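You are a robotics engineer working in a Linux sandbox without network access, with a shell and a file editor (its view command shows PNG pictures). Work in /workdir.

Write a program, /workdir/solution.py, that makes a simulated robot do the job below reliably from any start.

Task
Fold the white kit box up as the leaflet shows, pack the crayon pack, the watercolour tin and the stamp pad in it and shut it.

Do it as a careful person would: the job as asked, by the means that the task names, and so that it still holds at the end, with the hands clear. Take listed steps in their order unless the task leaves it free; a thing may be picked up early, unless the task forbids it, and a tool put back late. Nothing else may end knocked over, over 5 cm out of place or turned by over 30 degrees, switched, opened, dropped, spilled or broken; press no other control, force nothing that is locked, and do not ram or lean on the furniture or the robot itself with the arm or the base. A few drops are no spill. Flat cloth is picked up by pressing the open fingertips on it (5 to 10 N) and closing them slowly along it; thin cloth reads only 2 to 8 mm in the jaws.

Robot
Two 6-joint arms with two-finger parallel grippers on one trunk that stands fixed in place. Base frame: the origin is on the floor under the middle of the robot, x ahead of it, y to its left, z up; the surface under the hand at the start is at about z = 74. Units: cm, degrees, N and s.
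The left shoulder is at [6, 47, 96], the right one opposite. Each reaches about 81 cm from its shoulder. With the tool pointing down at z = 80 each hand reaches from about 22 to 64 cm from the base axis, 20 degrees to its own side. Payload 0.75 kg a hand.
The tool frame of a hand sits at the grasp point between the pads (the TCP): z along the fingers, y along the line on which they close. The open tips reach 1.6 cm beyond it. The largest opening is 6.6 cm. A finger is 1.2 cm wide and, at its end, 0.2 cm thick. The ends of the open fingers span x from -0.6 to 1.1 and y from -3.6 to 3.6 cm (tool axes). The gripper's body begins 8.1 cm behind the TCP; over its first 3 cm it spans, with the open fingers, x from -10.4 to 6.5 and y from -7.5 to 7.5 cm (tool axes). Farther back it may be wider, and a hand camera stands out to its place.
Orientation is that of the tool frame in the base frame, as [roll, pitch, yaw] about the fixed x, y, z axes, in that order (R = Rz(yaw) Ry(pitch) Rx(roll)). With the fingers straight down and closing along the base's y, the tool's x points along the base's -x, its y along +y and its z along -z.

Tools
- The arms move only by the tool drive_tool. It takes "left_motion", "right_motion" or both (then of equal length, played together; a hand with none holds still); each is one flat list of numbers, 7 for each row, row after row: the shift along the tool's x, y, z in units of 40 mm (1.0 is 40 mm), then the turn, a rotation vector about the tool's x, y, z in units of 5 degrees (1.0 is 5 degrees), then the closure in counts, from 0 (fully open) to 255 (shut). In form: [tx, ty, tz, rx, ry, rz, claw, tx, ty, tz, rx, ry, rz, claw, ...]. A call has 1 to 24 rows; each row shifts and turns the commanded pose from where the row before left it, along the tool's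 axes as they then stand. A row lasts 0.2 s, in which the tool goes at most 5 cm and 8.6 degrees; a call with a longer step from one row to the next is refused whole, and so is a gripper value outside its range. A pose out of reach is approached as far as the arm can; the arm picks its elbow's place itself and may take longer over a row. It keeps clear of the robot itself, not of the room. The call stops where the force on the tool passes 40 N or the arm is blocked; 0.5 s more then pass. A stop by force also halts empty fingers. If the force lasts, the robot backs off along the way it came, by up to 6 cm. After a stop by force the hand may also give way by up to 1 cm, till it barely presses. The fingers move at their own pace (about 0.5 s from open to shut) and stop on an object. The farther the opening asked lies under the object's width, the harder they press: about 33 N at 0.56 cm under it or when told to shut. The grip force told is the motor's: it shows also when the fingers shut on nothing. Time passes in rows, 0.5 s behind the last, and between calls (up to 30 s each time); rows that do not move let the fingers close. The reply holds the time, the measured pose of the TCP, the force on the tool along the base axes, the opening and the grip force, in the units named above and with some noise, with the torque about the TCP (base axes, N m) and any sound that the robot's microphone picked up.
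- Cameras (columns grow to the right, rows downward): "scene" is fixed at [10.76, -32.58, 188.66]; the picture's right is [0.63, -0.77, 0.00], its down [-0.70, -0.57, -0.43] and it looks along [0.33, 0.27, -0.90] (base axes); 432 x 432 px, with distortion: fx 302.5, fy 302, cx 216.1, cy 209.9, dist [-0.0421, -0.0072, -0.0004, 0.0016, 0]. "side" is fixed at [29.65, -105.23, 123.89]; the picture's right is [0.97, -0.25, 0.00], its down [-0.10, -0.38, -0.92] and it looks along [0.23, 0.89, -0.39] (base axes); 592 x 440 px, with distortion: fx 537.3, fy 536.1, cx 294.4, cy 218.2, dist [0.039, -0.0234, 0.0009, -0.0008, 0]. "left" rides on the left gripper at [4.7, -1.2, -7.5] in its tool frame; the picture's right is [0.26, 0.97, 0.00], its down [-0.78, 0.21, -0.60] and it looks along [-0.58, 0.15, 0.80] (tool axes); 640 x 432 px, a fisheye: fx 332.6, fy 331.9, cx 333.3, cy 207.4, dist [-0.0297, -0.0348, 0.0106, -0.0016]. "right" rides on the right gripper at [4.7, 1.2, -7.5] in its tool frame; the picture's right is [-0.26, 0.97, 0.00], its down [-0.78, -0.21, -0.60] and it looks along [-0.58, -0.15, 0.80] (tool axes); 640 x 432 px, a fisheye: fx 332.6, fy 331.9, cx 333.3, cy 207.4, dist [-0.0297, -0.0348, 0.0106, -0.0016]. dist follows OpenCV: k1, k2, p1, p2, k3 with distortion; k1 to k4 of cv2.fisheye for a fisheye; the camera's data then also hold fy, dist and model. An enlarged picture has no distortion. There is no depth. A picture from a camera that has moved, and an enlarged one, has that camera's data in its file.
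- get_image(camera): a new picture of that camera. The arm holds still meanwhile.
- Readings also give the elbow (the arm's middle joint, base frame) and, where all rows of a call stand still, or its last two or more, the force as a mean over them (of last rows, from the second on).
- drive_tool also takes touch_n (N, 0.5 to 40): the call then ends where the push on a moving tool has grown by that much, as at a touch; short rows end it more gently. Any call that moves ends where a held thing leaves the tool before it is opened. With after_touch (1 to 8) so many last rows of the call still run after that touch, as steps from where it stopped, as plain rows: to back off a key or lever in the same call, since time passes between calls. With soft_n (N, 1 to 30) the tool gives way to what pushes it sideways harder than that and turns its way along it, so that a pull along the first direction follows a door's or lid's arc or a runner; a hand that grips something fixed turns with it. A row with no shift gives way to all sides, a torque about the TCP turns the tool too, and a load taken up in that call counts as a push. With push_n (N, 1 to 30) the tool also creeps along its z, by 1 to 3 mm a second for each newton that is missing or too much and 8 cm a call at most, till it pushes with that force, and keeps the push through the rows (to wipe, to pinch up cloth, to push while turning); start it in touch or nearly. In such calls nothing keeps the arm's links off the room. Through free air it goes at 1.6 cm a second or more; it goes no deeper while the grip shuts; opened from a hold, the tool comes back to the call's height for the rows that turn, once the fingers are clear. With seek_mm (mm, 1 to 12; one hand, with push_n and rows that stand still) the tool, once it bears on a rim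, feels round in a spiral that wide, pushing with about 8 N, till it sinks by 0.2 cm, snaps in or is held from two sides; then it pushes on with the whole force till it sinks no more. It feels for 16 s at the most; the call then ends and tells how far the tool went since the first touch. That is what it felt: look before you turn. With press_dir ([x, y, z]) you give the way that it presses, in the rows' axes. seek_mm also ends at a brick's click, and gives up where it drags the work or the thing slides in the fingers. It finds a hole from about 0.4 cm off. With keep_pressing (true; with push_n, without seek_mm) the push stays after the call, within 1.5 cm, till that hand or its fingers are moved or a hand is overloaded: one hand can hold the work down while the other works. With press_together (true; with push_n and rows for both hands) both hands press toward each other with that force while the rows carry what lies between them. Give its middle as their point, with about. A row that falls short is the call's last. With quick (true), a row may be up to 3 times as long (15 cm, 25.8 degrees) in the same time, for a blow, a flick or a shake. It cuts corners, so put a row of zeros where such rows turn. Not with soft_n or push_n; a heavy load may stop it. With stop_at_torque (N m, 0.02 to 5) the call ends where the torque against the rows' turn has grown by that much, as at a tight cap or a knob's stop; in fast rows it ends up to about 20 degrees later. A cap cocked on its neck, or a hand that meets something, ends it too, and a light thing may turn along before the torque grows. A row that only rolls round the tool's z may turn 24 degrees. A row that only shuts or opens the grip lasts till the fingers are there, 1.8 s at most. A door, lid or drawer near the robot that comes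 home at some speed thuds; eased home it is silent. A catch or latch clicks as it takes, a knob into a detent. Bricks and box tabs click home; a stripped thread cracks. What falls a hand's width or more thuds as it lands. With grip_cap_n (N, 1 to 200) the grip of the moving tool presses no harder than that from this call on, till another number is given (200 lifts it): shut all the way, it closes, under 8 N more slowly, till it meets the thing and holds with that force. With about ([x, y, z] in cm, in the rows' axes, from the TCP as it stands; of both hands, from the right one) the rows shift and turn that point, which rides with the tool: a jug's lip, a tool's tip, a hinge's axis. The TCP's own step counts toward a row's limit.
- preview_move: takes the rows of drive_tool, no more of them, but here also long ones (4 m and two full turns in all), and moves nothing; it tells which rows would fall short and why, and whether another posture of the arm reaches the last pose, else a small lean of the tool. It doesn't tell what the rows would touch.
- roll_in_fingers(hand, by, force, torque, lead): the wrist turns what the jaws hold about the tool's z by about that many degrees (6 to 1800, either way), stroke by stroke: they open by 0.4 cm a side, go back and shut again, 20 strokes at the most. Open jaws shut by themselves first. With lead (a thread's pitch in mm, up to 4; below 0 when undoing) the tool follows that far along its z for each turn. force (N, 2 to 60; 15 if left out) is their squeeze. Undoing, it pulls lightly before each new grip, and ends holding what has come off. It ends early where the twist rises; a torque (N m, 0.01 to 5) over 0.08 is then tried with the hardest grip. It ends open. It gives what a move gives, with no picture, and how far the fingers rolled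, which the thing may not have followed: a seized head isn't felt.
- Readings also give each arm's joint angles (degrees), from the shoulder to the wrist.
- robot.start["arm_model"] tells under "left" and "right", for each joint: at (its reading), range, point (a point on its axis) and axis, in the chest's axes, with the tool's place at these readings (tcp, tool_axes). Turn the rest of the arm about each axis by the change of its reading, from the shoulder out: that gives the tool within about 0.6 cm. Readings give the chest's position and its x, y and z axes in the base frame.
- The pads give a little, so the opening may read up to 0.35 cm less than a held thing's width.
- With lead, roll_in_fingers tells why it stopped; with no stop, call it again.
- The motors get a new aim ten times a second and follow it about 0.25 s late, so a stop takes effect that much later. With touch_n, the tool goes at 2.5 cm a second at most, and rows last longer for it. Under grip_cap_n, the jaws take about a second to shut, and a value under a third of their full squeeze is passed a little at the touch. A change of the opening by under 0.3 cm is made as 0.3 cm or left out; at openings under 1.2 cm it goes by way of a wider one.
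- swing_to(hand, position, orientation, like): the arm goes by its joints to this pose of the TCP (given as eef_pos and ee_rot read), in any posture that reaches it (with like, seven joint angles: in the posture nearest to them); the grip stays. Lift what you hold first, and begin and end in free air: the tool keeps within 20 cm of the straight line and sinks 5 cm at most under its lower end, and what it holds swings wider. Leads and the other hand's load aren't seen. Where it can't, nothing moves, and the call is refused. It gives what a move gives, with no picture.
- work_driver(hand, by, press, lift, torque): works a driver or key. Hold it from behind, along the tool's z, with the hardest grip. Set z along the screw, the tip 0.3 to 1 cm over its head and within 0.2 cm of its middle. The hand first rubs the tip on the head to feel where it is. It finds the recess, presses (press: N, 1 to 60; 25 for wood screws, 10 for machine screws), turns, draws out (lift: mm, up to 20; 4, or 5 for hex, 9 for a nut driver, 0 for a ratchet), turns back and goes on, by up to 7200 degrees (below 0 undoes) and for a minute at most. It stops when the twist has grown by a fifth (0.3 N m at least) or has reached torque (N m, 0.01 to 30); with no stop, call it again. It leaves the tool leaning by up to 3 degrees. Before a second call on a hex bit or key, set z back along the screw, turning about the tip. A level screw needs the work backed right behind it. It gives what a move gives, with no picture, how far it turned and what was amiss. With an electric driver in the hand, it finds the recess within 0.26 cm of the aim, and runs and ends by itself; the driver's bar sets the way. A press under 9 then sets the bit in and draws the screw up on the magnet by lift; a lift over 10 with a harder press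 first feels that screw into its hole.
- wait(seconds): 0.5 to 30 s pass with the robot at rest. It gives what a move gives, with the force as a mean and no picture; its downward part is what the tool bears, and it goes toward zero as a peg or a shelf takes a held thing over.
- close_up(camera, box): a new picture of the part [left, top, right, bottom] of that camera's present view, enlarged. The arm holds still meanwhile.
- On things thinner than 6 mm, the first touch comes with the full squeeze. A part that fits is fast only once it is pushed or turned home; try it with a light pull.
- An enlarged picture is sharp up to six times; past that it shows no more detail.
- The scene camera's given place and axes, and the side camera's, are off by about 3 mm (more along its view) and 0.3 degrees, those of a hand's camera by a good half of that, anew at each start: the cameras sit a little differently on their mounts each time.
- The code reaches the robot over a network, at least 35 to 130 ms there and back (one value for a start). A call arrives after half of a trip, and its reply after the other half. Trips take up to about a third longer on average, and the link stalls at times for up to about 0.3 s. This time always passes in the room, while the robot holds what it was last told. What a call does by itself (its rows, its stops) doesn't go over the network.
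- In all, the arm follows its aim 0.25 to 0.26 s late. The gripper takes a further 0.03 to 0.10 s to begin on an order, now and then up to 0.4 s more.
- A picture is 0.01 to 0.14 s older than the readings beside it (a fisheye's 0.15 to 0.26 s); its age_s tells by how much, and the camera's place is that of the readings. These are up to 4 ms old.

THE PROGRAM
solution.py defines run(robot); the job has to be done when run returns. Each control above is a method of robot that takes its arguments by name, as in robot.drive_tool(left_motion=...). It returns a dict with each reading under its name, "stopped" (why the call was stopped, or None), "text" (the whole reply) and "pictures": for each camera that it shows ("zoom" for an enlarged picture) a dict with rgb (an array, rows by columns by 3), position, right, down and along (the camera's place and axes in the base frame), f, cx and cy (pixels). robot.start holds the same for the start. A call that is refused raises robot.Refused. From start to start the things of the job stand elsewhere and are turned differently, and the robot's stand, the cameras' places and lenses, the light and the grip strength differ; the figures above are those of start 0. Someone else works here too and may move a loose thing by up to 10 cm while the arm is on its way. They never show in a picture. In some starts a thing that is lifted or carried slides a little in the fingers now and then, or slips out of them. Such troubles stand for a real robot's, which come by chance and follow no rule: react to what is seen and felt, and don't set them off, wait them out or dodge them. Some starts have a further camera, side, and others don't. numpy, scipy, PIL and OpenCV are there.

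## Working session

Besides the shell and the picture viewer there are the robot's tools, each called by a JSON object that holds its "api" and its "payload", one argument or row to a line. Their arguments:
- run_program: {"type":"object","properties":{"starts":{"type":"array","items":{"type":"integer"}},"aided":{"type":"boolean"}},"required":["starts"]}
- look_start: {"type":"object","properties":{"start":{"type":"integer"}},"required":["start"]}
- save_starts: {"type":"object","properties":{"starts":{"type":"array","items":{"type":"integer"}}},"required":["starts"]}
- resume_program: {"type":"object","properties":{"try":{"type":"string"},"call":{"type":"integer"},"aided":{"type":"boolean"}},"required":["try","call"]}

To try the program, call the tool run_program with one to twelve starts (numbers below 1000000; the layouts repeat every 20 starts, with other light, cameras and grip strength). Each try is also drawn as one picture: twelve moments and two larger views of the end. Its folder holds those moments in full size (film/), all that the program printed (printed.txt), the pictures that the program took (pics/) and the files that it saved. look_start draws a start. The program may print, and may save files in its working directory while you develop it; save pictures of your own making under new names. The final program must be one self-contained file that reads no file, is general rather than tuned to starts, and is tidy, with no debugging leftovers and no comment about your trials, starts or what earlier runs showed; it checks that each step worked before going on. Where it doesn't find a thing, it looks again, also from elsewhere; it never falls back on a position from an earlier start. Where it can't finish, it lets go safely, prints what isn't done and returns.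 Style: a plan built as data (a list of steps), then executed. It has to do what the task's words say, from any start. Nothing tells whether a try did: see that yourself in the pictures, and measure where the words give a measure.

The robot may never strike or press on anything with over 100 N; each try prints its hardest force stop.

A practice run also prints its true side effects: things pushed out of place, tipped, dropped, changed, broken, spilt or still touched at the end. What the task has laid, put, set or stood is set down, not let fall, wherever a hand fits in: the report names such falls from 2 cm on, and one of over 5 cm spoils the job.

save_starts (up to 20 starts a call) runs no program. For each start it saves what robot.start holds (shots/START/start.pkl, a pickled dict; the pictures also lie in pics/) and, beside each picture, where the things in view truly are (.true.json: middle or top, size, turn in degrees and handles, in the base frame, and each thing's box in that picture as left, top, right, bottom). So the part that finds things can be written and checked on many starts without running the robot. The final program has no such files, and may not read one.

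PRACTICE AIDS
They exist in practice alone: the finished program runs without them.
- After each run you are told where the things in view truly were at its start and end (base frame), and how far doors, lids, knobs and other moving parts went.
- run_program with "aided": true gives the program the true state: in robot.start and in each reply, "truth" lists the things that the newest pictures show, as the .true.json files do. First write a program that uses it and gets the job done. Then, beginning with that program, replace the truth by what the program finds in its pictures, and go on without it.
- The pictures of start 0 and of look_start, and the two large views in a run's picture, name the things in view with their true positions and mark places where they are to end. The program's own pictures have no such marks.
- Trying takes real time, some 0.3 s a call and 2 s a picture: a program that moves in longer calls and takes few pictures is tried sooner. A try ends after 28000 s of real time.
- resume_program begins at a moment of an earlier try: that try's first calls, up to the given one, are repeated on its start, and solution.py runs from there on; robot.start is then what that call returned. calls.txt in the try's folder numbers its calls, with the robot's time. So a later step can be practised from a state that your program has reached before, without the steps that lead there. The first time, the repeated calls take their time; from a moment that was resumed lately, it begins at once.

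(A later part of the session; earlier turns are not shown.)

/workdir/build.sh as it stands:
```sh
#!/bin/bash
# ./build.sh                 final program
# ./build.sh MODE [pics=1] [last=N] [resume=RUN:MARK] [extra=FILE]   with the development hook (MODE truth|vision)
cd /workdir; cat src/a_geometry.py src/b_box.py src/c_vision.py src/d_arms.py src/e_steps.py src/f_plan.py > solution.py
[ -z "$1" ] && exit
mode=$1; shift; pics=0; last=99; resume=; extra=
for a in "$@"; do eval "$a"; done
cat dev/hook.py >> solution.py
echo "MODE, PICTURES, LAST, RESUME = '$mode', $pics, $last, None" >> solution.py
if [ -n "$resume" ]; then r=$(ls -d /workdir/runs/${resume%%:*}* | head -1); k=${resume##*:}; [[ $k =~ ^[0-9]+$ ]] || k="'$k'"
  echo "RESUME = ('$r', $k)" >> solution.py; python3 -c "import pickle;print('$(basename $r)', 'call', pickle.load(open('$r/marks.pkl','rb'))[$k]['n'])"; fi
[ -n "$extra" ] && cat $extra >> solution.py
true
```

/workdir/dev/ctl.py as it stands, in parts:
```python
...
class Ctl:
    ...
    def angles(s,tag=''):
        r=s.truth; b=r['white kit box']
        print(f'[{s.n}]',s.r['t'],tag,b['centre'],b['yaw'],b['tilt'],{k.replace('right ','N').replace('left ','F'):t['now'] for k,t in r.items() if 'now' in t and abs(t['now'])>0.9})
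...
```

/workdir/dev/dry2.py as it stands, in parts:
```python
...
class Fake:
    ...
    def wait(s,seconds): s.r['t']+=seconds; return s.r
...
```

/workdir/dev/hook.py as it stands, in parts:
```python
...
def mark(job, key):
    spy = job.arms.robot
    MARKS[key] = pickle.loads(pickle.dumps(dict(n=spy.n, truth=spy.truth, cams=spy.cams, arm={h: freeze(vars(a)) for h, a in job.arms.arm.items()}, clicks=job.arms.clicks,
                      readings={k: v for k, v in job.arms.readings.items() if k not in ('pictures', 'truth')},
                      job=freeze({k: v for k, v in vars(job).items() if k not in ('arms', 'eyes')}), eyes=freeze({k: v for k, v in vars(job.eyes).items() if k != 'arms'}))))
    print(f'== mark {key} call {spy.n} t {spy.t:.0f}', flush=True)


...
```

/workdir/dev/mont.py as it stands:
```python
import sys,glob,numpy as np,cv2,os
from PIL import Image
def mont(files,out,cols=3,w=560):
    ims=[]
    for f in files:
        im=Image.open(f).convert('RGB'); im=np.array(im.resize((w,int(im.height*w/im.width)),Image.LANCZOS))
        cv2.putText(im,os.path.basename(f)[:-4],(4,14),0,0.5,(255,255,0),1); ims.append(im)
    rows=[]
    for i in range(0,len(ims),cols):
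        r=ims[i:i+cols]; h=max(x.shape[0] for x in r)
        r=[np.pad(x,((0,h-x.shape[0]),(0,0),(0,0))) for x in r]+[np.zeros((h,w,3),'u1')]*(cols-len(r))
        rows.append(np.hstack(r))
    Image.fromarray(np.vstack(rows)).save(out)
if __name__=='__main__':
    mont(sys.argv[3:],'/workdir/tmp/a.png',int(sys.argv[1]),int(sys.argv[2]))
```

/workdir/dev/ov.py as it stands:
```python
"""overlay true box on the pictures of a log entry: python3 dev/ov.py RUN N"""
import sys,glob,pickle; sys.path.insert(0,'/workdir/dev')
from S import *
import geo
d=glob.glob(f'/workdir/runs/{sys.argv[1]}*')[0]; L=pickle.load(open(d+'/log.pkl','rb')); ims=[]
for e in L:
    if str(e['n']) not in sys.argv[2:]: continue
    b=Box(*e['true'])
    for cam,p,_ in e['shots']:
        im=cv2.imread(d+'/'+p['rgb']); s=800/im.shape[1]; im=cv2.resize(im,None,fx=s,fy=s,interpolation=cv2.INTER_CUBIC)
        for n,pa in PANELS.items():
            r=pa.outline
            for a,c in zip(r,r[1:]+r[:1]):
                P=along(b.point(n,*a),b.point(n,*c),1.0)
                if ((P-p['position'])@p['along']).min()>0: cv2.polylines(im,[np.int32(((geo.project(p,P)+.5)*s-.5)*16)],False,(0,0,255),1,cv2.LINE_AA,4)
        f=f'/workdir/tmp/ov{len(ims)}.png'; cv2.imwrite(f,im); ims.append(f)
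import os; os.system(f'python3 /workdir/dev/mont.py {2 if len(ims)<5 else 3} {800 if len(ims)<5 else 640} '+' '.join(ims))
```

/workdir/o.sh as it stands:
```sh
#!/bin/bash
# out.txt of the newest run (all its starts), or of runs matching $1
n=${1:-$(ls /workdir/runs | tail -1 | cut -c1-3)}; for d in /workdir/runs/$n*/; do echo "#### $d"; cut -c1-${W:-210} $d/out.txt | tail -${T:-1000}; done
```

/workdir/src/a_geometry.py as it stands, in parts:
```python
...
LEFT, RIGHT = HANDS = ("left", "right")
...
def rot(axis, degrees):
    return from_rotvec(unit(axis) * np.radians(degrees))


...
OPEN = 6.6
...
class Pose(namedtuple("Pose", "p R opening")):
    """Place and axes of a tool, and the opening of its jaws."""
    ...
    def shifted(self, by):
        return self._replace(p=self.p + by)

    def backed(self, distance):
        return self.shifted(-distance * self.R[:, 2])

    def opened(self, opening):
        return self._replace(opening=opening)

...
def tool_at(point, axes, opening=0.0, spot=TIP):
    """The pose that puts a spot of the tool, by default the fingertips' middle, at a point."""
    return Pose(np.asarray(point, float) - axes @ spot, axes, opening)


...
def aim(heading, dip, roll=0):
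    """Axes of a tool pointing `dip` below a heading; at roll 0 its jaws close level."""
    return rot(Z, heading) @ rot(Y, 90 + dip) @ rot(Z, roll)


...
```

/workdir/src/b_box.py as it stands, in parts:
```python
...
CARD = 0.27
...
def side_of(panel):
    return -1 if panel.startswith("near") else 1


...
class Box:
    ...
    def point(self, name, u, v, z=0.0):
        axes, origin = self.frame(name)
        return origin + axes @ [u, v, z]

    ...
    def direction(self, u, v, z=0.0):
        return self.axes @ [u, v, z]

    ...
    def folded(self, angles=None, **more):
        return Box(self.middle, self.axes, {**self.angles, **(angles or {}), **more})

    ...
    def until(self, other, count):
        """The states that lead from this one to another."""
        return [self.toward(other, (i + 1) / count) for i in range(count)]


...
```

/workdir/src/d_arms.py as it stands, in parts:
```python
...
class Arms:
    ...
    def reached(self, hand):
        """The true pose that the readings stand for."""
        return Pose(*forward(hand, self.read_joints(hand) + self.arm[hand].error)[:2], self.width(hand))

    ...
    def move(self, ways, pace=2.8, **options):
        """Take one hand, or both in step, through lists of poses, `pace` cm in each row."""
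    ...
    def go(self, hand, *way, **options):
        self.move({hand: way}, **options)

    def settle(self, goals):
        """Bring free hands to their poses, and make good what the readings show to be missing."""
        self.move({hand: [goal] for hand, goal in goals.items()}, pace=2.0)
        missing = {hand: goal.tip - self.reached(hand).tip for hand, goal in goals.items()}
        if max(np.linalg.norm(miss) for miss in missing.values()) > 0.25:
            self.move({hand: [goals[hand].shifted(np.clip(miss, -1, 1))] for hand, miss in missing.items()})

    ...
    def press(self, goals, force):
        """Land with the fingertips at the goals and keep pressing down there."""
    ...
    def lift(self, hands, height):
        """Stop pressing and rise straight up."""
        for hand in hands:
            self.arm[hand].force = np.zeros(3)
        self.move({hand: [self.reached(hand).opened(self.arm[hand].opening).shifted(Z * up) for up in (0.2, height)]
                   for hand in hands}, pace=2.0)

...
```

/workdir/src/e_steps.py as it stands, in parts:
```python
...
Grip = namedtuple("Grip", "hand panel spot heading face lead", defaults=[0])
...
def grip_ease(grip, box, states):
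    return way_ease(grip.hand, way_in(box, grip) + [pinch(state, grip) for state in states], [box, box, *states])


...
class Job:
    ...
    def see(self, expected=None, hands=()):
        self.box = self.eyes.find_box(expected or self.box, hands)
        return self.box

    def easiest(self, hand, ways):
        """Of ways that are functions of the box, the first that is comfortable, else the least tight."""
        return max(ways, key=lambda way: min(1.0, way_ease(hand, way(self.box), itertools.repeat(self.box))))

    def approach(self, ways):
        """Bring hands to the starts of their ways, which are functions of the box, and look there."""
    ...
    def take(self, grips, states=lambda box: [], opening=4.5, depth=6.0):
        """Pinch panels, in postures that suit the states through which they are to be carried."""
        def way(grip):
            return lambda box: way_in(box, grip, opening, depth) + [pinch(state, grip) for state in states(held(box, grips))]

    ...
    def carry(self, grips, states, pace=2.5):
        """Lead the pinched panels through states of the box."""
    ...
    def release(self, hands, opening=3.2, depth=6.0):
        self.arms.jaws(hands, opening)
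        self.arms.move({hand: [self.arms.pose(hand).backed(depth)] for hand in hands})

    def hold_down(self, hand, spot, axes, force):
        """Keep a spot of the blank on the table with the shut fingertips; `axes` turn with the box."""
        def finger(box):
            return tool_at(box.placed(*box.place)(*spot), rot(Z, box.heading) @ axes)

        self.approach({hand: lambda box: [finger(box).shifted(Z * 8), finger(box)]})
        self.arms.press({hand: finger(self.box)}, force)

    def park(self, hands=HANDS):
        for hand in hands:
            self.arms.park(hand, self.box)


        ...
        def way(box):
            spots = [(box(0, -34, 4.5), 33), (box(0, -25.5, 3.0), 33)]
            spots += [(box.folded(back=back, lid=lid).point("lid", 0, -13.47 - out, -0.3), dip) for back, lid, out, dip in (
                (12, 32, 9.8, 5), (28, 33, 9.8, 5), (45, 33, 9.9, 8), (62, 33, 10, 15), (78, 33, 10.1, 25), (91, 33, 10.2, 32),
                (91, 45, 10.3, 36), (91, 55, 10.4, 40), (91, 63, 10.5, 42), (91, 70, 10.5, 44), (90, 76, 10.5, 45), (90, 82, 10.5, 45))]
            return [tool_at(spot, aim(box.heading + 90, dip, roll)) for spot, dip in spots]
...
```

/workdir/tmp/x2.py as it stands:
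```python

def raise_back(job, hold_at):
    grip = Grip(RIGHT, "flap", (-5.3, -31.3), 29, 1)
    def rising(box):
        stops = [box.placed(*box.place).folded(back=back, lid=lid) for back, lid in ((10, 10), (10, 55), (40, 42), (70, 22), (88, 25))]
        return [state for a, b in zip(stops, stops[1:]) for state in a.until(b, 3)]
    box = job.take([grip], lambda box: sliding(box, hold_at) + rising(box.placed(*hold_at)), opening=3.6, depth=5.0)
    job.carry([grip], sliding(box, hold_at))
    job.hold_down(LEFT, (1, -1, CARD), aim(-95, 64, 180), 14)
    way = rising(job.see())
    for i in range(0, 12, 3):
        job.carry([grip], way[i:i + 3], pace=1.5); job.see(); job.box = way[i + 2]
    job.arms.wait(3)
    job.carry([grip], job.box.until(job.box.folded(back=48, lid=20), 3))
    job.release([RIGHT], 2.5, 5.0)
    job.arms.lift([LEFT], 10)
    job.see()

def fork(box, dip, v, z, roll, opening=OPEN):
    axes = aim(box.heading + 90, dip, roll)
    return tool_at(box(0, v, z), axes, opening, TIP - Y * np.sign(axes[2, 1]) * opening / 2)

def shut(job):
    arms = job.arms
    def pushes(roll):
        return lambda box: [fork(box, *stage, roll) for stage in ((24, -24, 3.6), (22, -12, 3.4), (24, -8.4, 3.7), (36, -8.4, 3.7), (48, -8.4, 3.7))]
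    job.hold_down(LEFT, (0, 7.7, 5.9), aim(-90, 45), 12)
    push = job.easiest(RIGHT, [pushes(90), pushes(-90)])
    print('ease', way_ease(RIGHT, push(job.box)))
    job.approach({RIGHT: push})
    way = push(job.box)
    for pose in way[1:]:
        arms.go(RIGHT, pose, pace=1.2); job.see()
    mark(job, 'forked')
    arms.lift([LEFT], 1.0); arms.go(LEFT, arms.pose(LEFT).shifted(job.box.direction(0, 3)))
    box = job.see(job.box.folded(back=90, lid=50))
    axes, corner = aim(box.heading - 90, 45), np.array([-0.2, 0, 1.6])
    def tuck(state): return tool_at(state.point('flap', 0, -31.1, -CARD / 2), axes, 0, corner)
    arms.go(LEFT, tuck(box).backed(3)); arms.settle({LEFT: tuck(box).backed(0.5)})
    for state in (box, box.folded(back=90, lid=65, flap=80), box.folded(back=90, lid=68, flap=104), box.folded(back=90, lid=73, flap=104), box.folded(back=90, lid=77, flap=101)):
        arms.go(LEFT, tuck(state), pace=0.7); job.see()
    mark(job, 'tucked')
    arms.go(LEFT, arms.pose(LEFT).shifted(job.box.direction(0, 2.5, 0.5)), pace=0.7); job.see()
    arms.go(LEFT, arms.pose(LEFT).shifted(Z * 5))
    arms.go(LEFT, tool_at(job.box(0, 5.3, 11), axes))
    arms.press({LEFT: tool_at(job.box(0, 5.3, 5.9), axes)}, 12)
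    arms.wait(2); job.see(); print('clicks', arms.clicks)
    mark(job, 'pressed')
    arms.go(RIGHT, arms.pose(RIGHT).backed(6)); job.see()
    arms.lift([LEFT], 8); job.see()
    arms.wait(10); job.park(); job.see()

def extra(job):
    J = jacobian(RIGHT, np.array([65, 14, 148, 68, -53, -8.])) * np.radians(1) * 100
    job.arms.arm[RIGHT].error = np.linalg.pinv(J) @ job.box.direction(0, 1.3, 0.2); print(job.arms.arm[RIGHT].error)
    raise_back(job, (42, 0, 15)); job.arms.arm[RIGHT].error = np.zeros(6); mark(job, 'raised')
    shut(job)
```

View /workdir/tmp/a.png

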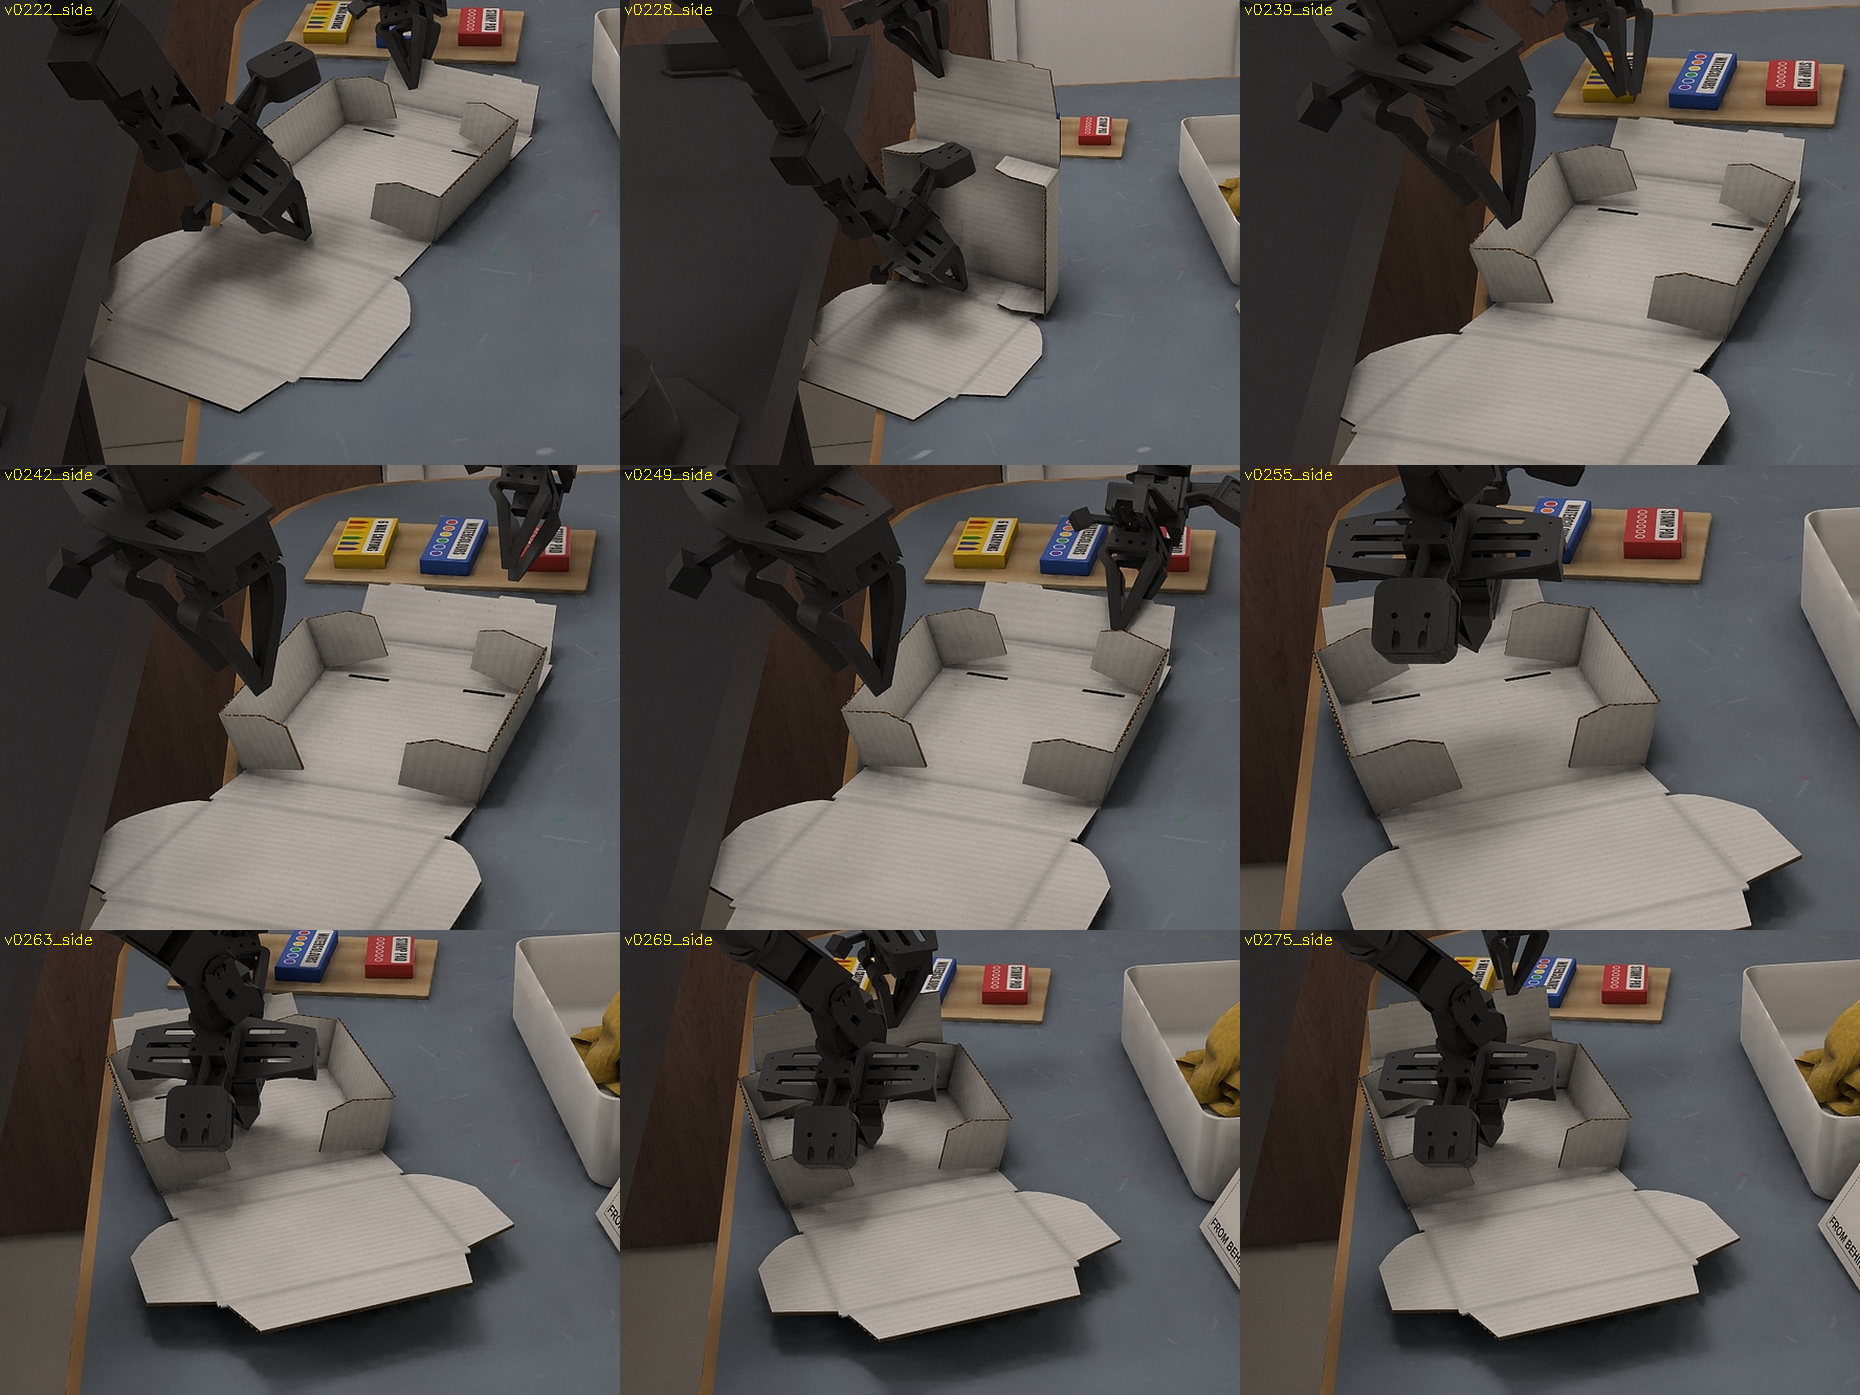

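```bash
cd /workdir
python3 - <<'E'
s=open('tmp/x2.py').read()
a=s.index('def raise_back'); b=s.index('def fork')
s=s[:a]+'''def square_ear(job, ear):
    def bending(box): return box.until(box.folded({ear: 156}), 6)
    side = side_of(ear)
    grip = max((Grip(RIGHT, ear, (12.7 * side, -12.3), 90 + side * (90 - t), face) for t in (0, 12, 24, -12) for face in (1, -1)), key=lambda g: min(1, grip_ease(g, job.box, bending(job.box))))
    print(grip, grip_ease(grip, job.box, bending(job.box)))
    box = job.take([grip], bending, opening=3.5, depth=5.0)
    job.carry([grip], bending(box)); job.arms.wait(3); job.see()
    job.carry([grip], job.box.until(job.box.folded({ear: 91}), 5))
    job.release([RIGHT], 2.5, 5.0); job.see()

def raise_back(job):
    arms = job.arms
    def push(box):
        spots = [(box(0, -34, 4.5), 33), (box(0, -25.5, 3.0), 33)]
        spots += [(box.folded(back=back, lid=lid).point("lid", 0, -13.47 - out, -0.3), dip) for back, lid, out, dip in (
            (20, 24, 9.8, 5), (50, 28, 9.9, 8), (78, 33, 10.1, 22), (91, 36, 10.2, 32), (91, 50, 10.4, 38))]
        return [tool_at(spot, aim(box.heading + 90, dip, 90)) for spot, dip in spots]
    job.approach({RIGHT: push}); way = push(job.box)
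    for pose in way[1:]:
        arms.go(RIGHT, pose, pace=1.2); job.see()
    arms.wait(3)
    arms.go(RIGHT, *way[-2:1:-1], pace=1.5); arms.go(RIGHT, way[2].backed(4)); job.see()

'''+s[b:]
s=s[:s.index('def extra')]+'''def extra(job):
    job.hold_down(LEFT, (0, 7.6, 5.9), aim(-90, 45), 16)
    for ear in ('near back ear', 'far back ear'): square_ear(job, ear)
    mark(job, 'ears')
    raise_back(job); mark(job, 'raised')
    shut(job)
'''
s=s.replace("    job.hold_down(LEFT, (0, 7.7, 5.9), aim(-90, 45), 12)\n","")
open('tmp/x2.py','w').write(s)
E
./build.sh truth pics=1 last=13 resume=073_start4:13 extra=tmp/x2.py; python3 dev/dry2.py 4
```

```text
073_start4 call 573
Grip(hand='right', panel='near back ear', spot=(-12.7, -12.3), heading=0, face=1, lead=0) 1.3
Grip(hand='right', panel='far back ear', spot=(12.7, -12.3), heading=180, face=1, lead=0) -9.0
Traceback (most recent call last):
  File "/workdir/solution.py", line 1323, in square_ear
    box = job.take([grip], bending, opening=3.5, depth=5.0)
  File "/workdir/solution.py", line 672, in take
    self.approach({grip.hand: way(grip) for grip in grips})
    ~~~~~~~~~~~~~^^^^^^^^^^^^^^^^^^^^^^^^^^^^^^^^^^^^^^^^^^
  File "/workdir/solution.py", line 660, in approach
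    self.arms.travel(hand, way[0], self.box, best_posture(hand, way)[1])
    ~~~~~~~~~~~~~~~~^^^^^^^^^^^^^^^^^^^^^^^^^^^^^^^^^^^^^^^^^^^^^^^^^^^^
  File "/workdir/solution.py", line 570, in travel
    raise Setback("a pose is out of reach")
sol.Setback: a pose is out of reach
    {'hand': 'right', 'q': None} 
```

```bash
cd /workdir; sed -i 's/^    job.hold_down(LEFT, (0, 7.6, 5.9), aim(-90, 45), 16)/    bring(job, (38, -5, -5))\n&/' tmp/x2.py; ./build.sh truth pics=1 last=13 resume=073_start4:13 extra=tmp/x2.py; python3 dev/dry2.py 4
```

```text
073_start4 call 573
Grip(hand='right', panel='near back ear', spot=(-12.7, -12.3), heading=0, face=1, lead=0) 1.3
Grip(hand='right', panel='far back ear', spot=(12.7, -12.3), heading=180, face=1, lead=0) 1.3
ease 1.3
clicks 2
END [38.  -5.  74.1] th -5 up [0. 0.] front=90 top=78 inner=101 back=90 lid=50 flap=64 near=89 NFE=90 NBE=91 NW=102 far=89 FFE=90 FBE=91 FW=102 real 2
```

{"api": "resume_program", "payload": {
  "try": "073_start4",
  "call": 573,
  "aided": true
}}

```text
start 4: the program ran to its end; ended at 925 s after 209 calls; force stops 0; side effects: none; picture: runs/080_start4/film.png
truly, at the start (base frame, cm): white kit box middle [39.1, -1.5, 74.1], turned -159.0 degrees; crayon pack middle [36.7, 34.2, 75.4], turned -100.0 degrees; white kit box inside top [39.1, -1.6, 74.3], turned -159.0 degrees; watercolour tin middle [45.7, 32.1, 75.4], turned -105.0 degrees; stamp pad middle [54.6, 29.9, 75.5], turned -99.0 degrees; white kit box right front ear middle [24.0, 4.3, 74.1], turned to -0.0 degrees (shut 90.0, open 0.0); white kit box right side middle [27.8, -5.8, 74.1], turned to 0.0 degrees (shut 90.0, open 0.0); white kit box front wall middle [35.2, 8.6, 74.1], turned to -0.0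 degrees (shut 90.0, open 0.0); white kit box wall top middle [34.2, 11.4, 74.1], turned to -0.0 degrees (shut 90.0, open 0.0); white kit box inner wall middle [33.1, 14.2, 74.1], turned to -0.0 degrees (shut 90.0, open 0.0); white kit box right back ear middle [31.6, -15.8, 74.1], turned to 0.0 degrees (shut 90.0, open 0.0); white kit box back wall middle [42.9, -11.6, 74.1], turned to -0.0 degrees (shut 90.0, open 0.0); white kit box left front ear middle [46.5, 12.9, 74.1], turned to -0.0 degrees (shut 90.0, open 0.0); white kit box left side middle [50.3, 2.8, 74.1], turned to 0.0 degrees (shut 90.0, open 0.0); goods board middle [45.7, 32.1, 74.3], turned -103.0 degrees; white kit box left back ear middle [54.2, -7.2, 74.1], turned to 0.0 degrees (shut 90.0, open 0.0)
truly, at the end (base frame, cm): white kit box middle [38.4, -2.6, 74.1], turned 175.0 degrees; crayon pack middle [36.7, 34.2, 75.4], turned -100.0 degrees; white kit box inside top [38.4, -2.8, 74.3], turned 175.0 degrees; watercolour tin middle [45.7, 32.1, 75.4], turned -105.0 degrees; stamp pad middle [54.6, 29.9, 75.5], turned -99.0 degrees; white kit box lid flap middle [37.1, -17.3, 94.1], turned to 64.3 degrees (shut 90.0, open 0.0); white kit box lid middle [37.2, -16.7, 85.3], turned to 26.3 degrees (shut 90.0, open 0.0); white kit box right lid wing middle [28.8, -14.1, 86.2], turned to 100.0 degrees (shut 90.0, open 0.0); white kit box left lid wing middle [45.8, -15.6, 86.2], turned to 102.0 degrees (shut 90.0, open 0.0); goods board middle [45.7, 32.1, 74.3], turned -103.0 degrees; white kit box back wall middle [37.5, -12.6, 76.1], turned to 46.5 degrees (shut 90.0, open 0.0); white kit box right back ear middle [31.3, -9.8, 76.8], turned to 90.7 degrees (shut 90.0, open 0.0); white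 kit box wall top middle [39.1, 5.2, 79.5], turned to 78.3 degrees (shut 90.0, open 0.0); white kit box right front ear middle [32.6, 5.7, 76.8], turned to 89.6 degrees (shut 90.0, open 0.0); white kit box front wall middle [39.1, 5.5, 76.8], turned to 89.6 degrees (shut 90.0, open 0.0); white kit box inner wall middle [39.0, 4.8, 77.0], turned to 100.7 degrees (shut 90.0, open 0.0)
truly, parts that move: white kit box right front ear turns from 90 (shut) to 0 (open) degrees: -0 at the start, -0 to 90 on the way, 89.6 at the end; white kit box right side turns from 90 (shut) to 0 (open) degrees: 0 at the start, 0 to 89.8 on the way, 89.2 at the end; white kit box front wall turns from 90 (shut) to 0 (open) degrees: -0 at the start, -0 to 90.4 on the way, 89.6 at the end; white kit box wall top turns from 90 (shut) to 0 (open) degrees: -0 at the start, -0 to 78.4 on the way, 78.3 at the end; white kit box inner wall turns from 90 (shut) to 0 (open) degrees: -0 at the start, -0 to 100.8 on the way, 100.7 at the end; white kit box right back ear turns from 90 (shut) to 0 (open) degrees: 0 at the start, 0 to 156.6 on the way, 90.7 at the end; white kit box back wall turns from 90 (shut) to 0 (open) degrees: -0 at the start, -0 to 90.5 on the way, 46.5 at the end; white kit box left front ear turns from 90 (shut) to 0 (open) degrees: -0 at the start, -0 to 89.9 on the way, 89.6 at the end
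```

```bash
cd /workdir; ./o.sh
```

```text
#### /workdir/runs/080_start4/
[577] 748s approach: [41.8  5.  74.1] th 3 up [-0.  0.] front=90 top=78 inner=101 back=10 lid=7 flap=64 near=89 NFE=90 NBE=69 NW=102 far=89 FFE=90 FBE=81 FW=102
[585] 754s take: [41.6  5.4 74.2] th 5 up [ 0. -0.]  | L [-9.2 -0.2  3.2] e[ 0.1 -0.2 -0. ] F[ 2 -5 11] w0.19
[592] 765s bring: [38.2 -4.9 74.2] th -4 up [-0. -0.] 
[596] 770s approach: [38.2 -4.9 74.2] th -4 up [-0.  0.] 
Grip(hand='right', panel='near back ear', spot=(-12.7, -12.3), heading=0, face=1, lead=0) 1.3
[605] 779s approach: [38.2 -5.  74.2] th -4 up [ 0. -0.]  | L [-0.2  7.5  6. ] e[-0.1 -0.1 -0. ] F[ 4 -3 20] w0.0
[613] 784s take: [38.2 -5.  74.2] th -4 up [ 0. -0.] NBE=72 | L [-0.2  7.6  6. ] e[-0.2 -0.1 -0. ] F[ 3 -4 21] w0.0 | R [-5.1 -9.3  3.2] e[ 0.1  0.1 -0.2] F[3 4 2] w0.19
[619] 793s square_ear: [38.2 -4.9 74.2] th -4 up [ 0. -1.] NBE=157 | L [-0.2  7.5  6. ] e[-0.1 -0.1 -0. ] F[ 3 -1 22] w0.0 | R [-7.8 -3.5  3.2] e[-0.2  0.2  0.2] F[-4 -8  4] w0.22
[625] 800s square_ear: [38.2 -4.9 74.2] th -4 up [ 0. -0.] NBE=92 | L [-0.2  7.5  6. ] e[-0.1 -0.  -0. ] F[ 2 -1 22] w0.0
Grip(hand='right', panel='far back ear', spot=(12.7, -12.3), heading=180, face=1, lead=0) 1.3
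[630] 802s approach: [38.2 -4.9 74.2] th -4 up [-0.  0.]  | L [-0.2  7.6  6. ] e[-0.2  0.  -0.1] F[ 2 -1 22] w0.0
[639] 808s take: [38.2 -4.9 74.1] th -4 up [-0. -0.] FBE=78 | L [-0.2  7.6  6. ] e[-0.2  0.  -0.1] F[ 3 -2 22] w0.0 | R [ 5.  -8.7  3. ] e[-0.1 -0.1 -0.4] F[4 1 6] w0.19
[645] 817s square_ear: [38.3 -4.9 74.2] th -4 up [-0.  0.] FBE=156 | L [-0.2  7.6  6. ] e[-0.2  0.1 -0.1] F[ 2 -1 23] w0.0 | R [ 7.5 -3.8  3.1] e[-0.1 -0.1  0. ] F[-11 -10   5] w0.19
[651] 824s square_ear: [38.3 -4.9 74.2] th -4 up [-0.  0.] FBE=91 | L [-0.2  7.6  6. ] e[-0.2  0.1 -0.1] F[ 1 -1 22] w0.0
== mark ears call 651 t 824
[657] 834s approach: [38.3 -4.9 74.2] th -4 up [-0. -0.]  | L [-0.2  7.6  6. ] e[-0.2  0.1 -0.1] F[ 2  0 22] w0.0
[663] 838s raise_back: [38.3 -4.9 74.2] th -4 up [ 0. -0.] back=12 lid=11 | L [-0.2  7.6  5.9] e[-0.2  0.1 -0.1] F[ 0  0 22] w0.0 | R [  0.  -25.6   3. ] e[ 0.1 -0.   0. ] F[-4 -1  4] w0.0
[668] 841s raise_back: [38.3 -4.9 74.2] th -4 up [-0. -0.] back=25 lid=19 | L [-0.2  7.6  5.9] e[-0.2  0.1 -0.1] F[ 1  0 22] w0.0 | R [  0.2 -20.4   8.4] e[ 0.3 -0.  -0. ] F[-4 -1  5] w0.0
[673] 844s raise_back: [38.3 -4.9 74.2] th -4 up [ 0. -0.] back=47 lid=35 | L [-0.2  7.6  5.9] e[-0.2  0.1 -0.1] F[ 1  0 22] w0.0 | R [  0.2 -13.9  14. ] e[ 0.2 -0.   0.3] F[-1 -2 -6] w0.0
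[678] 846s raise_back: [38.3 -4.9 74.2] th -4 up [-0. -0.] back=67 lid=52 | L [-0.2  7.6  5.9] e[-0.2  0.1 -0.1] F[ 0  0 23] w0.0 | R [ 0.2 -5.9 14.9] e[0.2 0.  0.2] F[ 0 -1 -5] w0.0
[683] 848s raise_back: [38.3 -4.9 74.1] th -4 up [-0.  0.] back=78 lid=56 NBE=98 | L [-0.2  7.6  5.9] e[-0.2  0.1 -0.1] F[ 1  0 23] w0.0 | R [ 0.1 -2.2 13.9] e[ 0.1 -0.   0.2] F[-6 -6  4] w0.0
[688] 850s raise_back: [38.3 -4.9 74.1] th -4 up [-0. -0.] back=84 lid=63 NBE=92 | L [-0.2  7.6  5.9] e[-0.2  0.1 -0.1] F[ 1  0 22] w0.0 | R [-0.   0.  12.2] e[-0.   0.2  0. ] F[-5 -5  3] w0.0
[694] 860s raise_back: [38.3 -4.9 74.1] th -4 up [0. 0.] back=39 lid=22 | L [-0.2  7.7  5.9] e[-0.2  0.1 -0.1] F[ 1  1 22] w0.0
== mark raised call 694 t 860
ease 1.3
[699] 862s approach: [38.3 -4.9 74.1] th -4 up [0. 0.]  | L [-0.2  7.7  5.9] e[-0.2  0.1 -0.2] F[ 0  1 22] w0.0
[705] 866s shut: [38.3 -4.9 74.1] th -4 up [-0. -0.] back=70 lid=37 | L [-0.2  7.7  5.9] e[-0.2  0.1 -0.2] F[ 0  0 22] w0.0 | R [  0.1 -10.8   6.5] e[0.1 0.  0. ] F[-4 -4  4] w6.59
[710] 869s shut: [38.3 -4.9 74.2] th -4 up [-0. -0.] back=90 | L [-0.2  7.7  5.9] e[-0.2  0.1 -0.2] F[ 0  1 22] w0.0 | R [ 0.2 -7.4  6.6] e[ 0.2 -0.3 -0.1] F[-2 -7 -5] w6.59
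[715] 871s shut: [38.3 -4.9 74.2] th -4 up [-0. -1.] lid=51 | L [-0.2  7.6  5.9] e[-0.2  0.1 -0.2] F[-1  2 22] w0.0 | R [ 0.3 -6.8  6.4] e[ 0.3 -0.2  0.2] F[ 0 -5 -5] w6.59
[720] 873s shut: [38.3 -4.9 74.1] th -4 up [-0. -0.] lid=61 | L [-0.2  7.7  5.9] e[-0.2  0.1 -0.1] F[-1  2 24] w0.0 | R [ 0.3 -6.1  6.4] e[ 0.3 -0.2  0.5] F[-2 -6 -1] w6.59
== mark forked call 720 t 873
[725] 876s shut: [38.4 -4.3 74.1] th -4 up [ 0. -0.] lid=56 | R [ 0.3 -6.4  6.8] e[0.3 0.2 0.9] F[-1 -1 -1] w6.59
[732] 879s shut: [38.4 -4.1 74.1] th -4 up [-0.  0.] flap=76 | L [ 0.  7. 12.] e[ 0.1  0.1 -0.2] F[-7  7  2] w0.0 | R [ 0.3 -6.5  6.9] e[0.3 0.3 1. ] F[ 0 -1 -1] w6.59
[737] 882s shut: [38.4 -4.2 74.1] th -4 up [-0.  0.] back=88 lid=67 flap=79 | L [0.1 7.6 9.4] e[ 0.1  0.1 -0.1] F[1 0 4] w0.0 | R [ 0.3 -6.3  7. ] e[0.4 0.3 1. ] F[ 1  0 -2] w6.59
[742] 883s shut: [38.4 -4.  74.1] th -4 up [-0.  0.] lid=60 flap=85 | L [0.1 6.8 8.2] e[ 0.1  0.2 -0.2] F[-6  6  3] w0.0 | R [ 0.3 -6.5  7. ] e[0.4 0.3 1.1] F[ 0 -2  0] w6.59
[747] 885s shut: [38.4 -4.  74.1] th -4 up [-0.  0.] flap=64 | L [-0.   6.9  6.9] e[-0.   0.  -0.2] F[2 0 3] w0.0 | R [ 0.3 -6.5  7. ] e[0.4 0.3 1.1] F[ 0 -1 -1] w6.59
[752] 887s shut: [38.4 -3.9 74.1] th -4 up [0. 0.]  | L [0.  6.9 6. ] e[ 0.1 -0.1 -0. ] F[ 0 -2  4] w0.0 | R [ 0.3 -6.5  7.1] e[0.4 0.4 1.1] F[ 2  0 -2] w6.59
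== mark tucked call 752 t 887
[756] 889s shut: [38.5 -3.  74.1] th -4 up [0. 0.] back=84 lid=57 | L [0.  8.5 6.7] e[ 0.  -0.1  0.1] F[ 7 -6 -5] w0.0 | R [ 0.3 -7.4  7.1] e[0.4 0.4 1.2] F[ 0  0 -1] w6.59
[767] 898s shut: [38.6 -2.8 74.1] th -4 up [ 0. -0.] lid=52 | L [-0.3  5.1  4.8] e[-0.2  0.  -0.1] F[-3  1 17] w0.0 | R [ 0.3 -7.5  7.3] e[0.5 0.5 1.4] F[1 0 0] w6.59
clicks 2
== mark pressed call 767 t 898
[771] 900s shut: [38.6 -2.8 74.1] th -4 up [-0. -0.] back=63 lid=38 | L [-0.3  5.1  4.8] e[-0.2 -0.  -0.1] F[-3  0 16] w0.0 | R [ -0.1 -12.1  10.7] e[ 0.  -0.   0.3] F[ 6  4 -5] w6.59
[775] 903s shut: [38.6 -2.8 74.1] th -4 up [-0.  0.]  | R [ -0.2 -12.2  10.7] e[-0.  -0.2  0.3] F[ 5  5 -4] w6.59
[782] 924s shut: [38.4 -2.6 74.1] th -5 up [-0.  0.] back=46 lid=26
END [38.4 -2.6 74.1] th -5 up [-0.  0.] front=90 top=78 inner=101 back=46 lid=26 flap=64 near=89 NFE=90 NBE=91 NW=100 far=90 FFE=90 FBE=91 FW=102 real 318
```

```bash
cd /workdir
python3 - <<'E'
s=open('tmp/x2.py').read()
s=s[s.index('def fork'):s.index('def shut')]
s='\n'+s+'''def shut(job):
    arms = job.arms
    def at(box, dip, roll): return fork(box, dip, -8.35, 3.4, roll)
    def pushes(roll):
        return lambda box: [fork(box, 24, -24, 3.6, roll), fork(box, 23, -12, 3.4, roll), *(at(box, dip, roll) for dip in (24, 40, 52, 64, 72))]
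    push = job.easiest(RIGHT, [pushes(90), pushes(-90)]); roll = 90
    job.approach({RIGHT: push})
    arms.go(RIGHT, *push(job.box)[1:4], pace=1.2); job.see()
    arms.arm[RIGHT].force = -Z * 4
    arms.settle({RIGHT: at(job.box, 52, roll)}); job.see()
    arms.lift([LEFT], 1.0); arms.go(LEFT, arms.pose(LEFT).shifted(job.box.direction(0, 4)))
    for _ in range(3):
        box = job.see()
        if abs(box.angles['lid'] + box.angles['back'] - 157) < 2.5: break
        arms.go(RIGHT, turned(arms.pose(RIGHT), box, 157 - box.angles['lid'] - box.angles['back']), pace=0.7)
    box = job.see(job.box.folded(back=90, lid=67))
    axes, corner = aim(box.heading - 90, 45), np.array([-0.2, 0, 1.6])
    def tuck(state): return tool_at(state.point('flap', 0, -31.3, -CARD / 2), axes, 0, corner)
    arms.go(LEFT, tuck(box).backed(3)); arms.settle({LEFT: tuck(box).backed(0.7)})
    arms.go(LEFT, tuck(box), tuck(box.folded(flap=85)), tuck(box.folded(flap=106)), pace=0.7); job.see()
    mark(job, 'bent')
    for lid, flap in ((72, 104), (77, 101), (80, 98)):
        arms.arm[RIGHT].force = -Z * 6
        arms.move({LEFT: [tuck(box.folded(back=90, lid=min(lid, 77), flap=flap))], RIGHT: [turned(arms.pose(RIGHT), box, 5.5)]}, pace=0.5); job.see()
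    mark(job, 'tucked')
    arms.go(LEFT, arms.pose(LEFT).shifted(job.box.direction(0, 2.5, 0.5)), pace=0.7); job.see()
    arms.go(LEFT, arms.pose(LEFT).shifted(Z * 5))
    arms.go(LEFT, tool_at(job.box(0, 5.3, 11), axes))
    arms.press({LEFT: tool_at(job.box(0, 5.3, 5.9), axes)}, 12)
    arms.wait(2); job.see(); print('clicks', arms.clicks)
    mark(job, 'pressed')
    arms.arm[RIGHT].force = 0 * Z
    arms.go(RIGHT, arms.reached(RIGHT).opened(OPEN).shifted(job.box.direction(0, -0.5, 0.5)), arms.reached(RIGHT).opened(OPEN).backed(7)); job.see()
    arms.lift([LEFT], 8); job.see()
    arms.wait(10); job.park(); job.see(); arms.wait(30); job.see()

def turned(pose, box, degrees):
    turn, about = rot(box.direction(-1, 0), degrees), box(0, -8.35, 3.4)
    return Pose(about + turn @ (pose.p - about), turn @ pose.R, pose.opening)

def extra(job):
    shut(job)
'''
open('tmp/x3.py','w').write(s)
E
./build.sh truth pics=1 last=13 resume=080_start4:raised extra=tmp/x3.py; python3 dev/dry2.py 4
```

```text
080_start4 call 694
Traceback (most recent call last):
  File "/workdir/solution.py", line 1363, in extra
    shut(job)
    ~~~~^^^^^
  File "/workdir/solution.py", line 1336, in shut
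    arms.go(RIGHT, turned(arms.pose(RIGHT), box, 157 - box.angles['lid'] - box.angles['back']), pace=0.7)
    ~~~~~~~^^^^^^^^^^^^^^^^^^^^^^^^^^^^^^^^^^^^^^^^^^^^^^^^^^^^^^^^^^^^^^^^^^^^^^^^^^^^^^^^^^^^^^^^^^^^^^
  File "/workdir/solution.py", line 507, in go
    self.move({hand: way}, **options)
    ~~~~~~~~~^^^^^^^^^^^^^^^^^^^^^^^^
  File "/workdir/solution.py", line 498, in move
    raise Setback(f"a way is beyond the {hand} arm's joints")
sol.Setback: a way is beyond the right arm's joints
    {'hand': 'right', 'q': None, 'joints': {'right': array([ 36.45,  28.41, 111.45,  66.59,  30.75, -16.11])}} 
```

```bash
cd /workdir; sed -i 's/^        box = job.see()$/        box = job.see(job.box.folded(back=90, lid=67))/' tmp/x3.py; ./build.sh truth pics=1 last=13 resume=080_start4:raised extra=tmp/x3.py; python3 dev/dry2.py 4
```

```text
080_start4 call 694
clicks 2
END [38.3 -4.9 74.1] th -4 up [0. 0.] front=90 top=78 inner=101 back=90 lid=67 flap=64 near=89 NFE=90 NBE=92 NW=100 far=90 FFE=90 FBE=91 FW=102 real 0
```

{"api": "resume_program", "payload": {
  "try": "080_start4",
  "call": 694,
  "aided": true
}}

```text
start 4: the program ran to its end; ended at 872 s after 13 calls; force stops 1, the hardest at 43 N; side effects: kit box roll is still touched; kit box lid is still touched; kit box flap is still touched; picture: runs/081_start4/film.png
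truly, at the start (base frame, cm): white kit box middle [39.1, -1.5, 74.1], turned -159.0 degrees; crayon pack middle [36.7, 34.2, 75.4], turned -100.0 degrees; white kit box inside top [39.1, -1.6, 74.3], turned -159.0 degrees; watercolour tin middle [45.7, 32.1, 75.4], turned -105.0 degrees; stamp pad middle [54.6, 29.9, 75.5], turned -99.0 degrees; white kit box right front ear middle [24.0, 4.3, 74.1], turned to -0.0 degrees (shut 90.0, open 0.0); white kit box right side middle [27.8, -5.8, 74.1], turned to 0.0 degrees (shut 90.0, open 0.0); white kit box front wall middle [35.2, 8.6, 74.1], turned to -0.0 degrees (shut 90.0, open 0.0); white kit box wall top middle [34.2, 11.4, 74.1], turned to -0.0 degrees (shut 90.0, open 0.0); white kit box inner wall middle [33.1, 14.2, 74.1], turned to -0.0 degrees (shut 90.0, open 0.0); white kit box right back ear middle [31.6, -15.8, 74.1], turned to 0.0 degrees (shut 90.0, open 0.0); white kit box back wall middle [42.9, -11.6, 74.1], turned to -0.0 degrees (shut 90.0, open 0.0); white kit box left front ear middle [46.5, 12.9, 74.1], turned to -0.0 degrees (shut 90.0, open 0.0); white kit box left side middle [50.3, 2.8, 74.1], turned to 0.0 degrees (shut 90.0, open 0.0); goods board middle [45.7, 32.1, 74.3], turned -103.0 degrees; white kit box left back ear middle [54.2, -7.2, 74.1], turned to 0.0 degrees (shut 90.0, open 0.0)
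truly, at the end (base frame, cm): white kit box middle [38.7, -4.5, 74.1], turned 177.0 degrees; crayon pack middle [36.7, 34.2, 75.4], turned -100.0 degrees; white kit box inside top [38.6, -4.7, 74.3], turned 177.0 degrees; watercolour tin middle [45.7, 32.1, 75.4], turned -105.0 degrees; stamp pad middle [54.6, 29.9, 75.5], turned -99.0 degrees; white kit box wall top middle [39.1, 3.3, 79.5], turned to 78.2 degrees (shut 90.0, open 0.0); white kit box lid flap middle [39.1, 2.6, 85.5], turned to 63.3 degrees (shut 90.0, open 0.0); white kit box inner wall middle [39.1, 2.9, 77.0], turned to 100.8 degrees (shut 90.0, open 0.0); white kit box front wall middle [39.1, 3.6, 76.8], turned to 89.8 degrees (shut 90.0, open 0.0); white kit box back wall middle [38.2, -12.6, 76.8], turned to 90.9 degrees (shut 90.0, open 0.0); white kit box lid middle [38.6, -5.9, 83.1], turned to 60.5 degrees (shut 90.0, open 0.0); white kit box right front ear middle [32.6, 3.7, 76.9], turned to 89.6 degrees (shut 90.0, open 0.0); white kit box right back ear middle [31.7, -11.3, 76.8], turned to 103.4 degrees (shut 90.0, open 0.0); white kit box left back ear middle [44.8, -12.0, 76.8], turned to 103.3 degrees (shut 90.0, open 0.0); white kit box right lid wing middle [30.1, -4.1, 81.5], turned to 100.0 degrees (shut 90.0, open 0.0); white kit box left lid wing middle [47.2, -5.1, 81.5], turned to 102.1 degrees (shut 90.0, open 0.0)
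truly, parts that move: white kit box right front ear turns from 90 (shut) to 0 (open) degrees: -0 at the start, -0 to 90 on the way, 89.6 at the end; white kit box right side turns from 90 (shut) to 0 (open) degrees: 0 at the start, 0 to 89.8 on the way, 89.3 at the end; white kit box front wall turns from 90 (shut) to 0 (open) degrees: -0 at the start, -0 to 90.5 on the way, 89.8 at the end; white kit box wall top turns from 90 (shut) to 0 (open) degrees: -0 at the start, -0 to 78.4 on the way, 78.2 at the end; white kit box inner wall turns from 90 (shut) to 0 (open) degrees: -0 at the start, -0 to 100.8 on the way, 100.8 at the end; white kit box right back ear turns from 90 (shut) to 0 (open) degrees: 0 at the start, 0 to 156.6 on the way, 103.4 at the end; white kit box back wall turns from 90 (shut) to 0 (open) degrees: -0 at the start, -0 to 91 on the way, 90.9 at the end; white kit box left front ear turns from 90 (shut) to 0 (open) degrees: -0 at the start, -0 to 90 on the way, 90 at the end
```

```bash
cd /workdir; ./o.sh
```

```text
#### /workdir/runs/081_start4/
[699] 862s approach: [38.3 -4.9 74.1] th -4 up [0. 0.] front=90 top=78 inner=101 back=39 lid=22 flap=64 near=89 NFE=90 NBE=92 NW=100 far=90 FFE=90 FBE=91 FW=102 | L [-0.2  7.7  5.9] e[-0.2  0.1 -0.1] F[ 0  0 22
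[705] 868s shut: [38.3 -4.9 74.3] th -4 up [-0. -1.] back=90 lid=59 | L [-0.2  7.6  5.9] e[-0.2  0.1 -0.1] F[ 0  2 23] w0.0 | R [ 0.2 -6.5  5.9] e[ 0.2 -0.2  0.2] F[-2 -7 -4] w6.59
  [707] TXT stopped in row 1 (right hand): the force on the tool passed its limit at 43 N (the readings are from after the stop); the commanded pose is now the measured one
Traceback (most recent call last):
  File "solution.py", line 1331, in shut
    arms.settle({RIGHT: at(job.box, 52, roll)}); job.see()
    ~~~~~~~~~~~^^^^^^^^^^^^^^^^^^^^^^^^^^^^^^^^
  File "solution.py", line 514, in settle
    self.move({hand: [goals[hand].shifted(np.clip(miss, -1, 1))] for hand, miss in missing.items()})
    ~~~~~~~~~^^^^^^^^^^^^^^^^^^^^^^^^^^^^^^^^^^^^^^^^^^^^^^^^^^^^^^^^^^^^^^^^^^^^^^^^^^^^^^^^^^^^^^^
  File "solution.py", line 504, in move
    self.play(tracks, **options)
    ~~~~~~~~~^^^^^^^^^^^^^^^^^^^
  File "solution.py", line 475, in play
    raise Setback(stopped.split("(the readings")[0])
<run_path>.Setback: stopped in row 1 (right hand): the force on the tool passed its limit at 43 N 
    {'hand': 'right'} 
```

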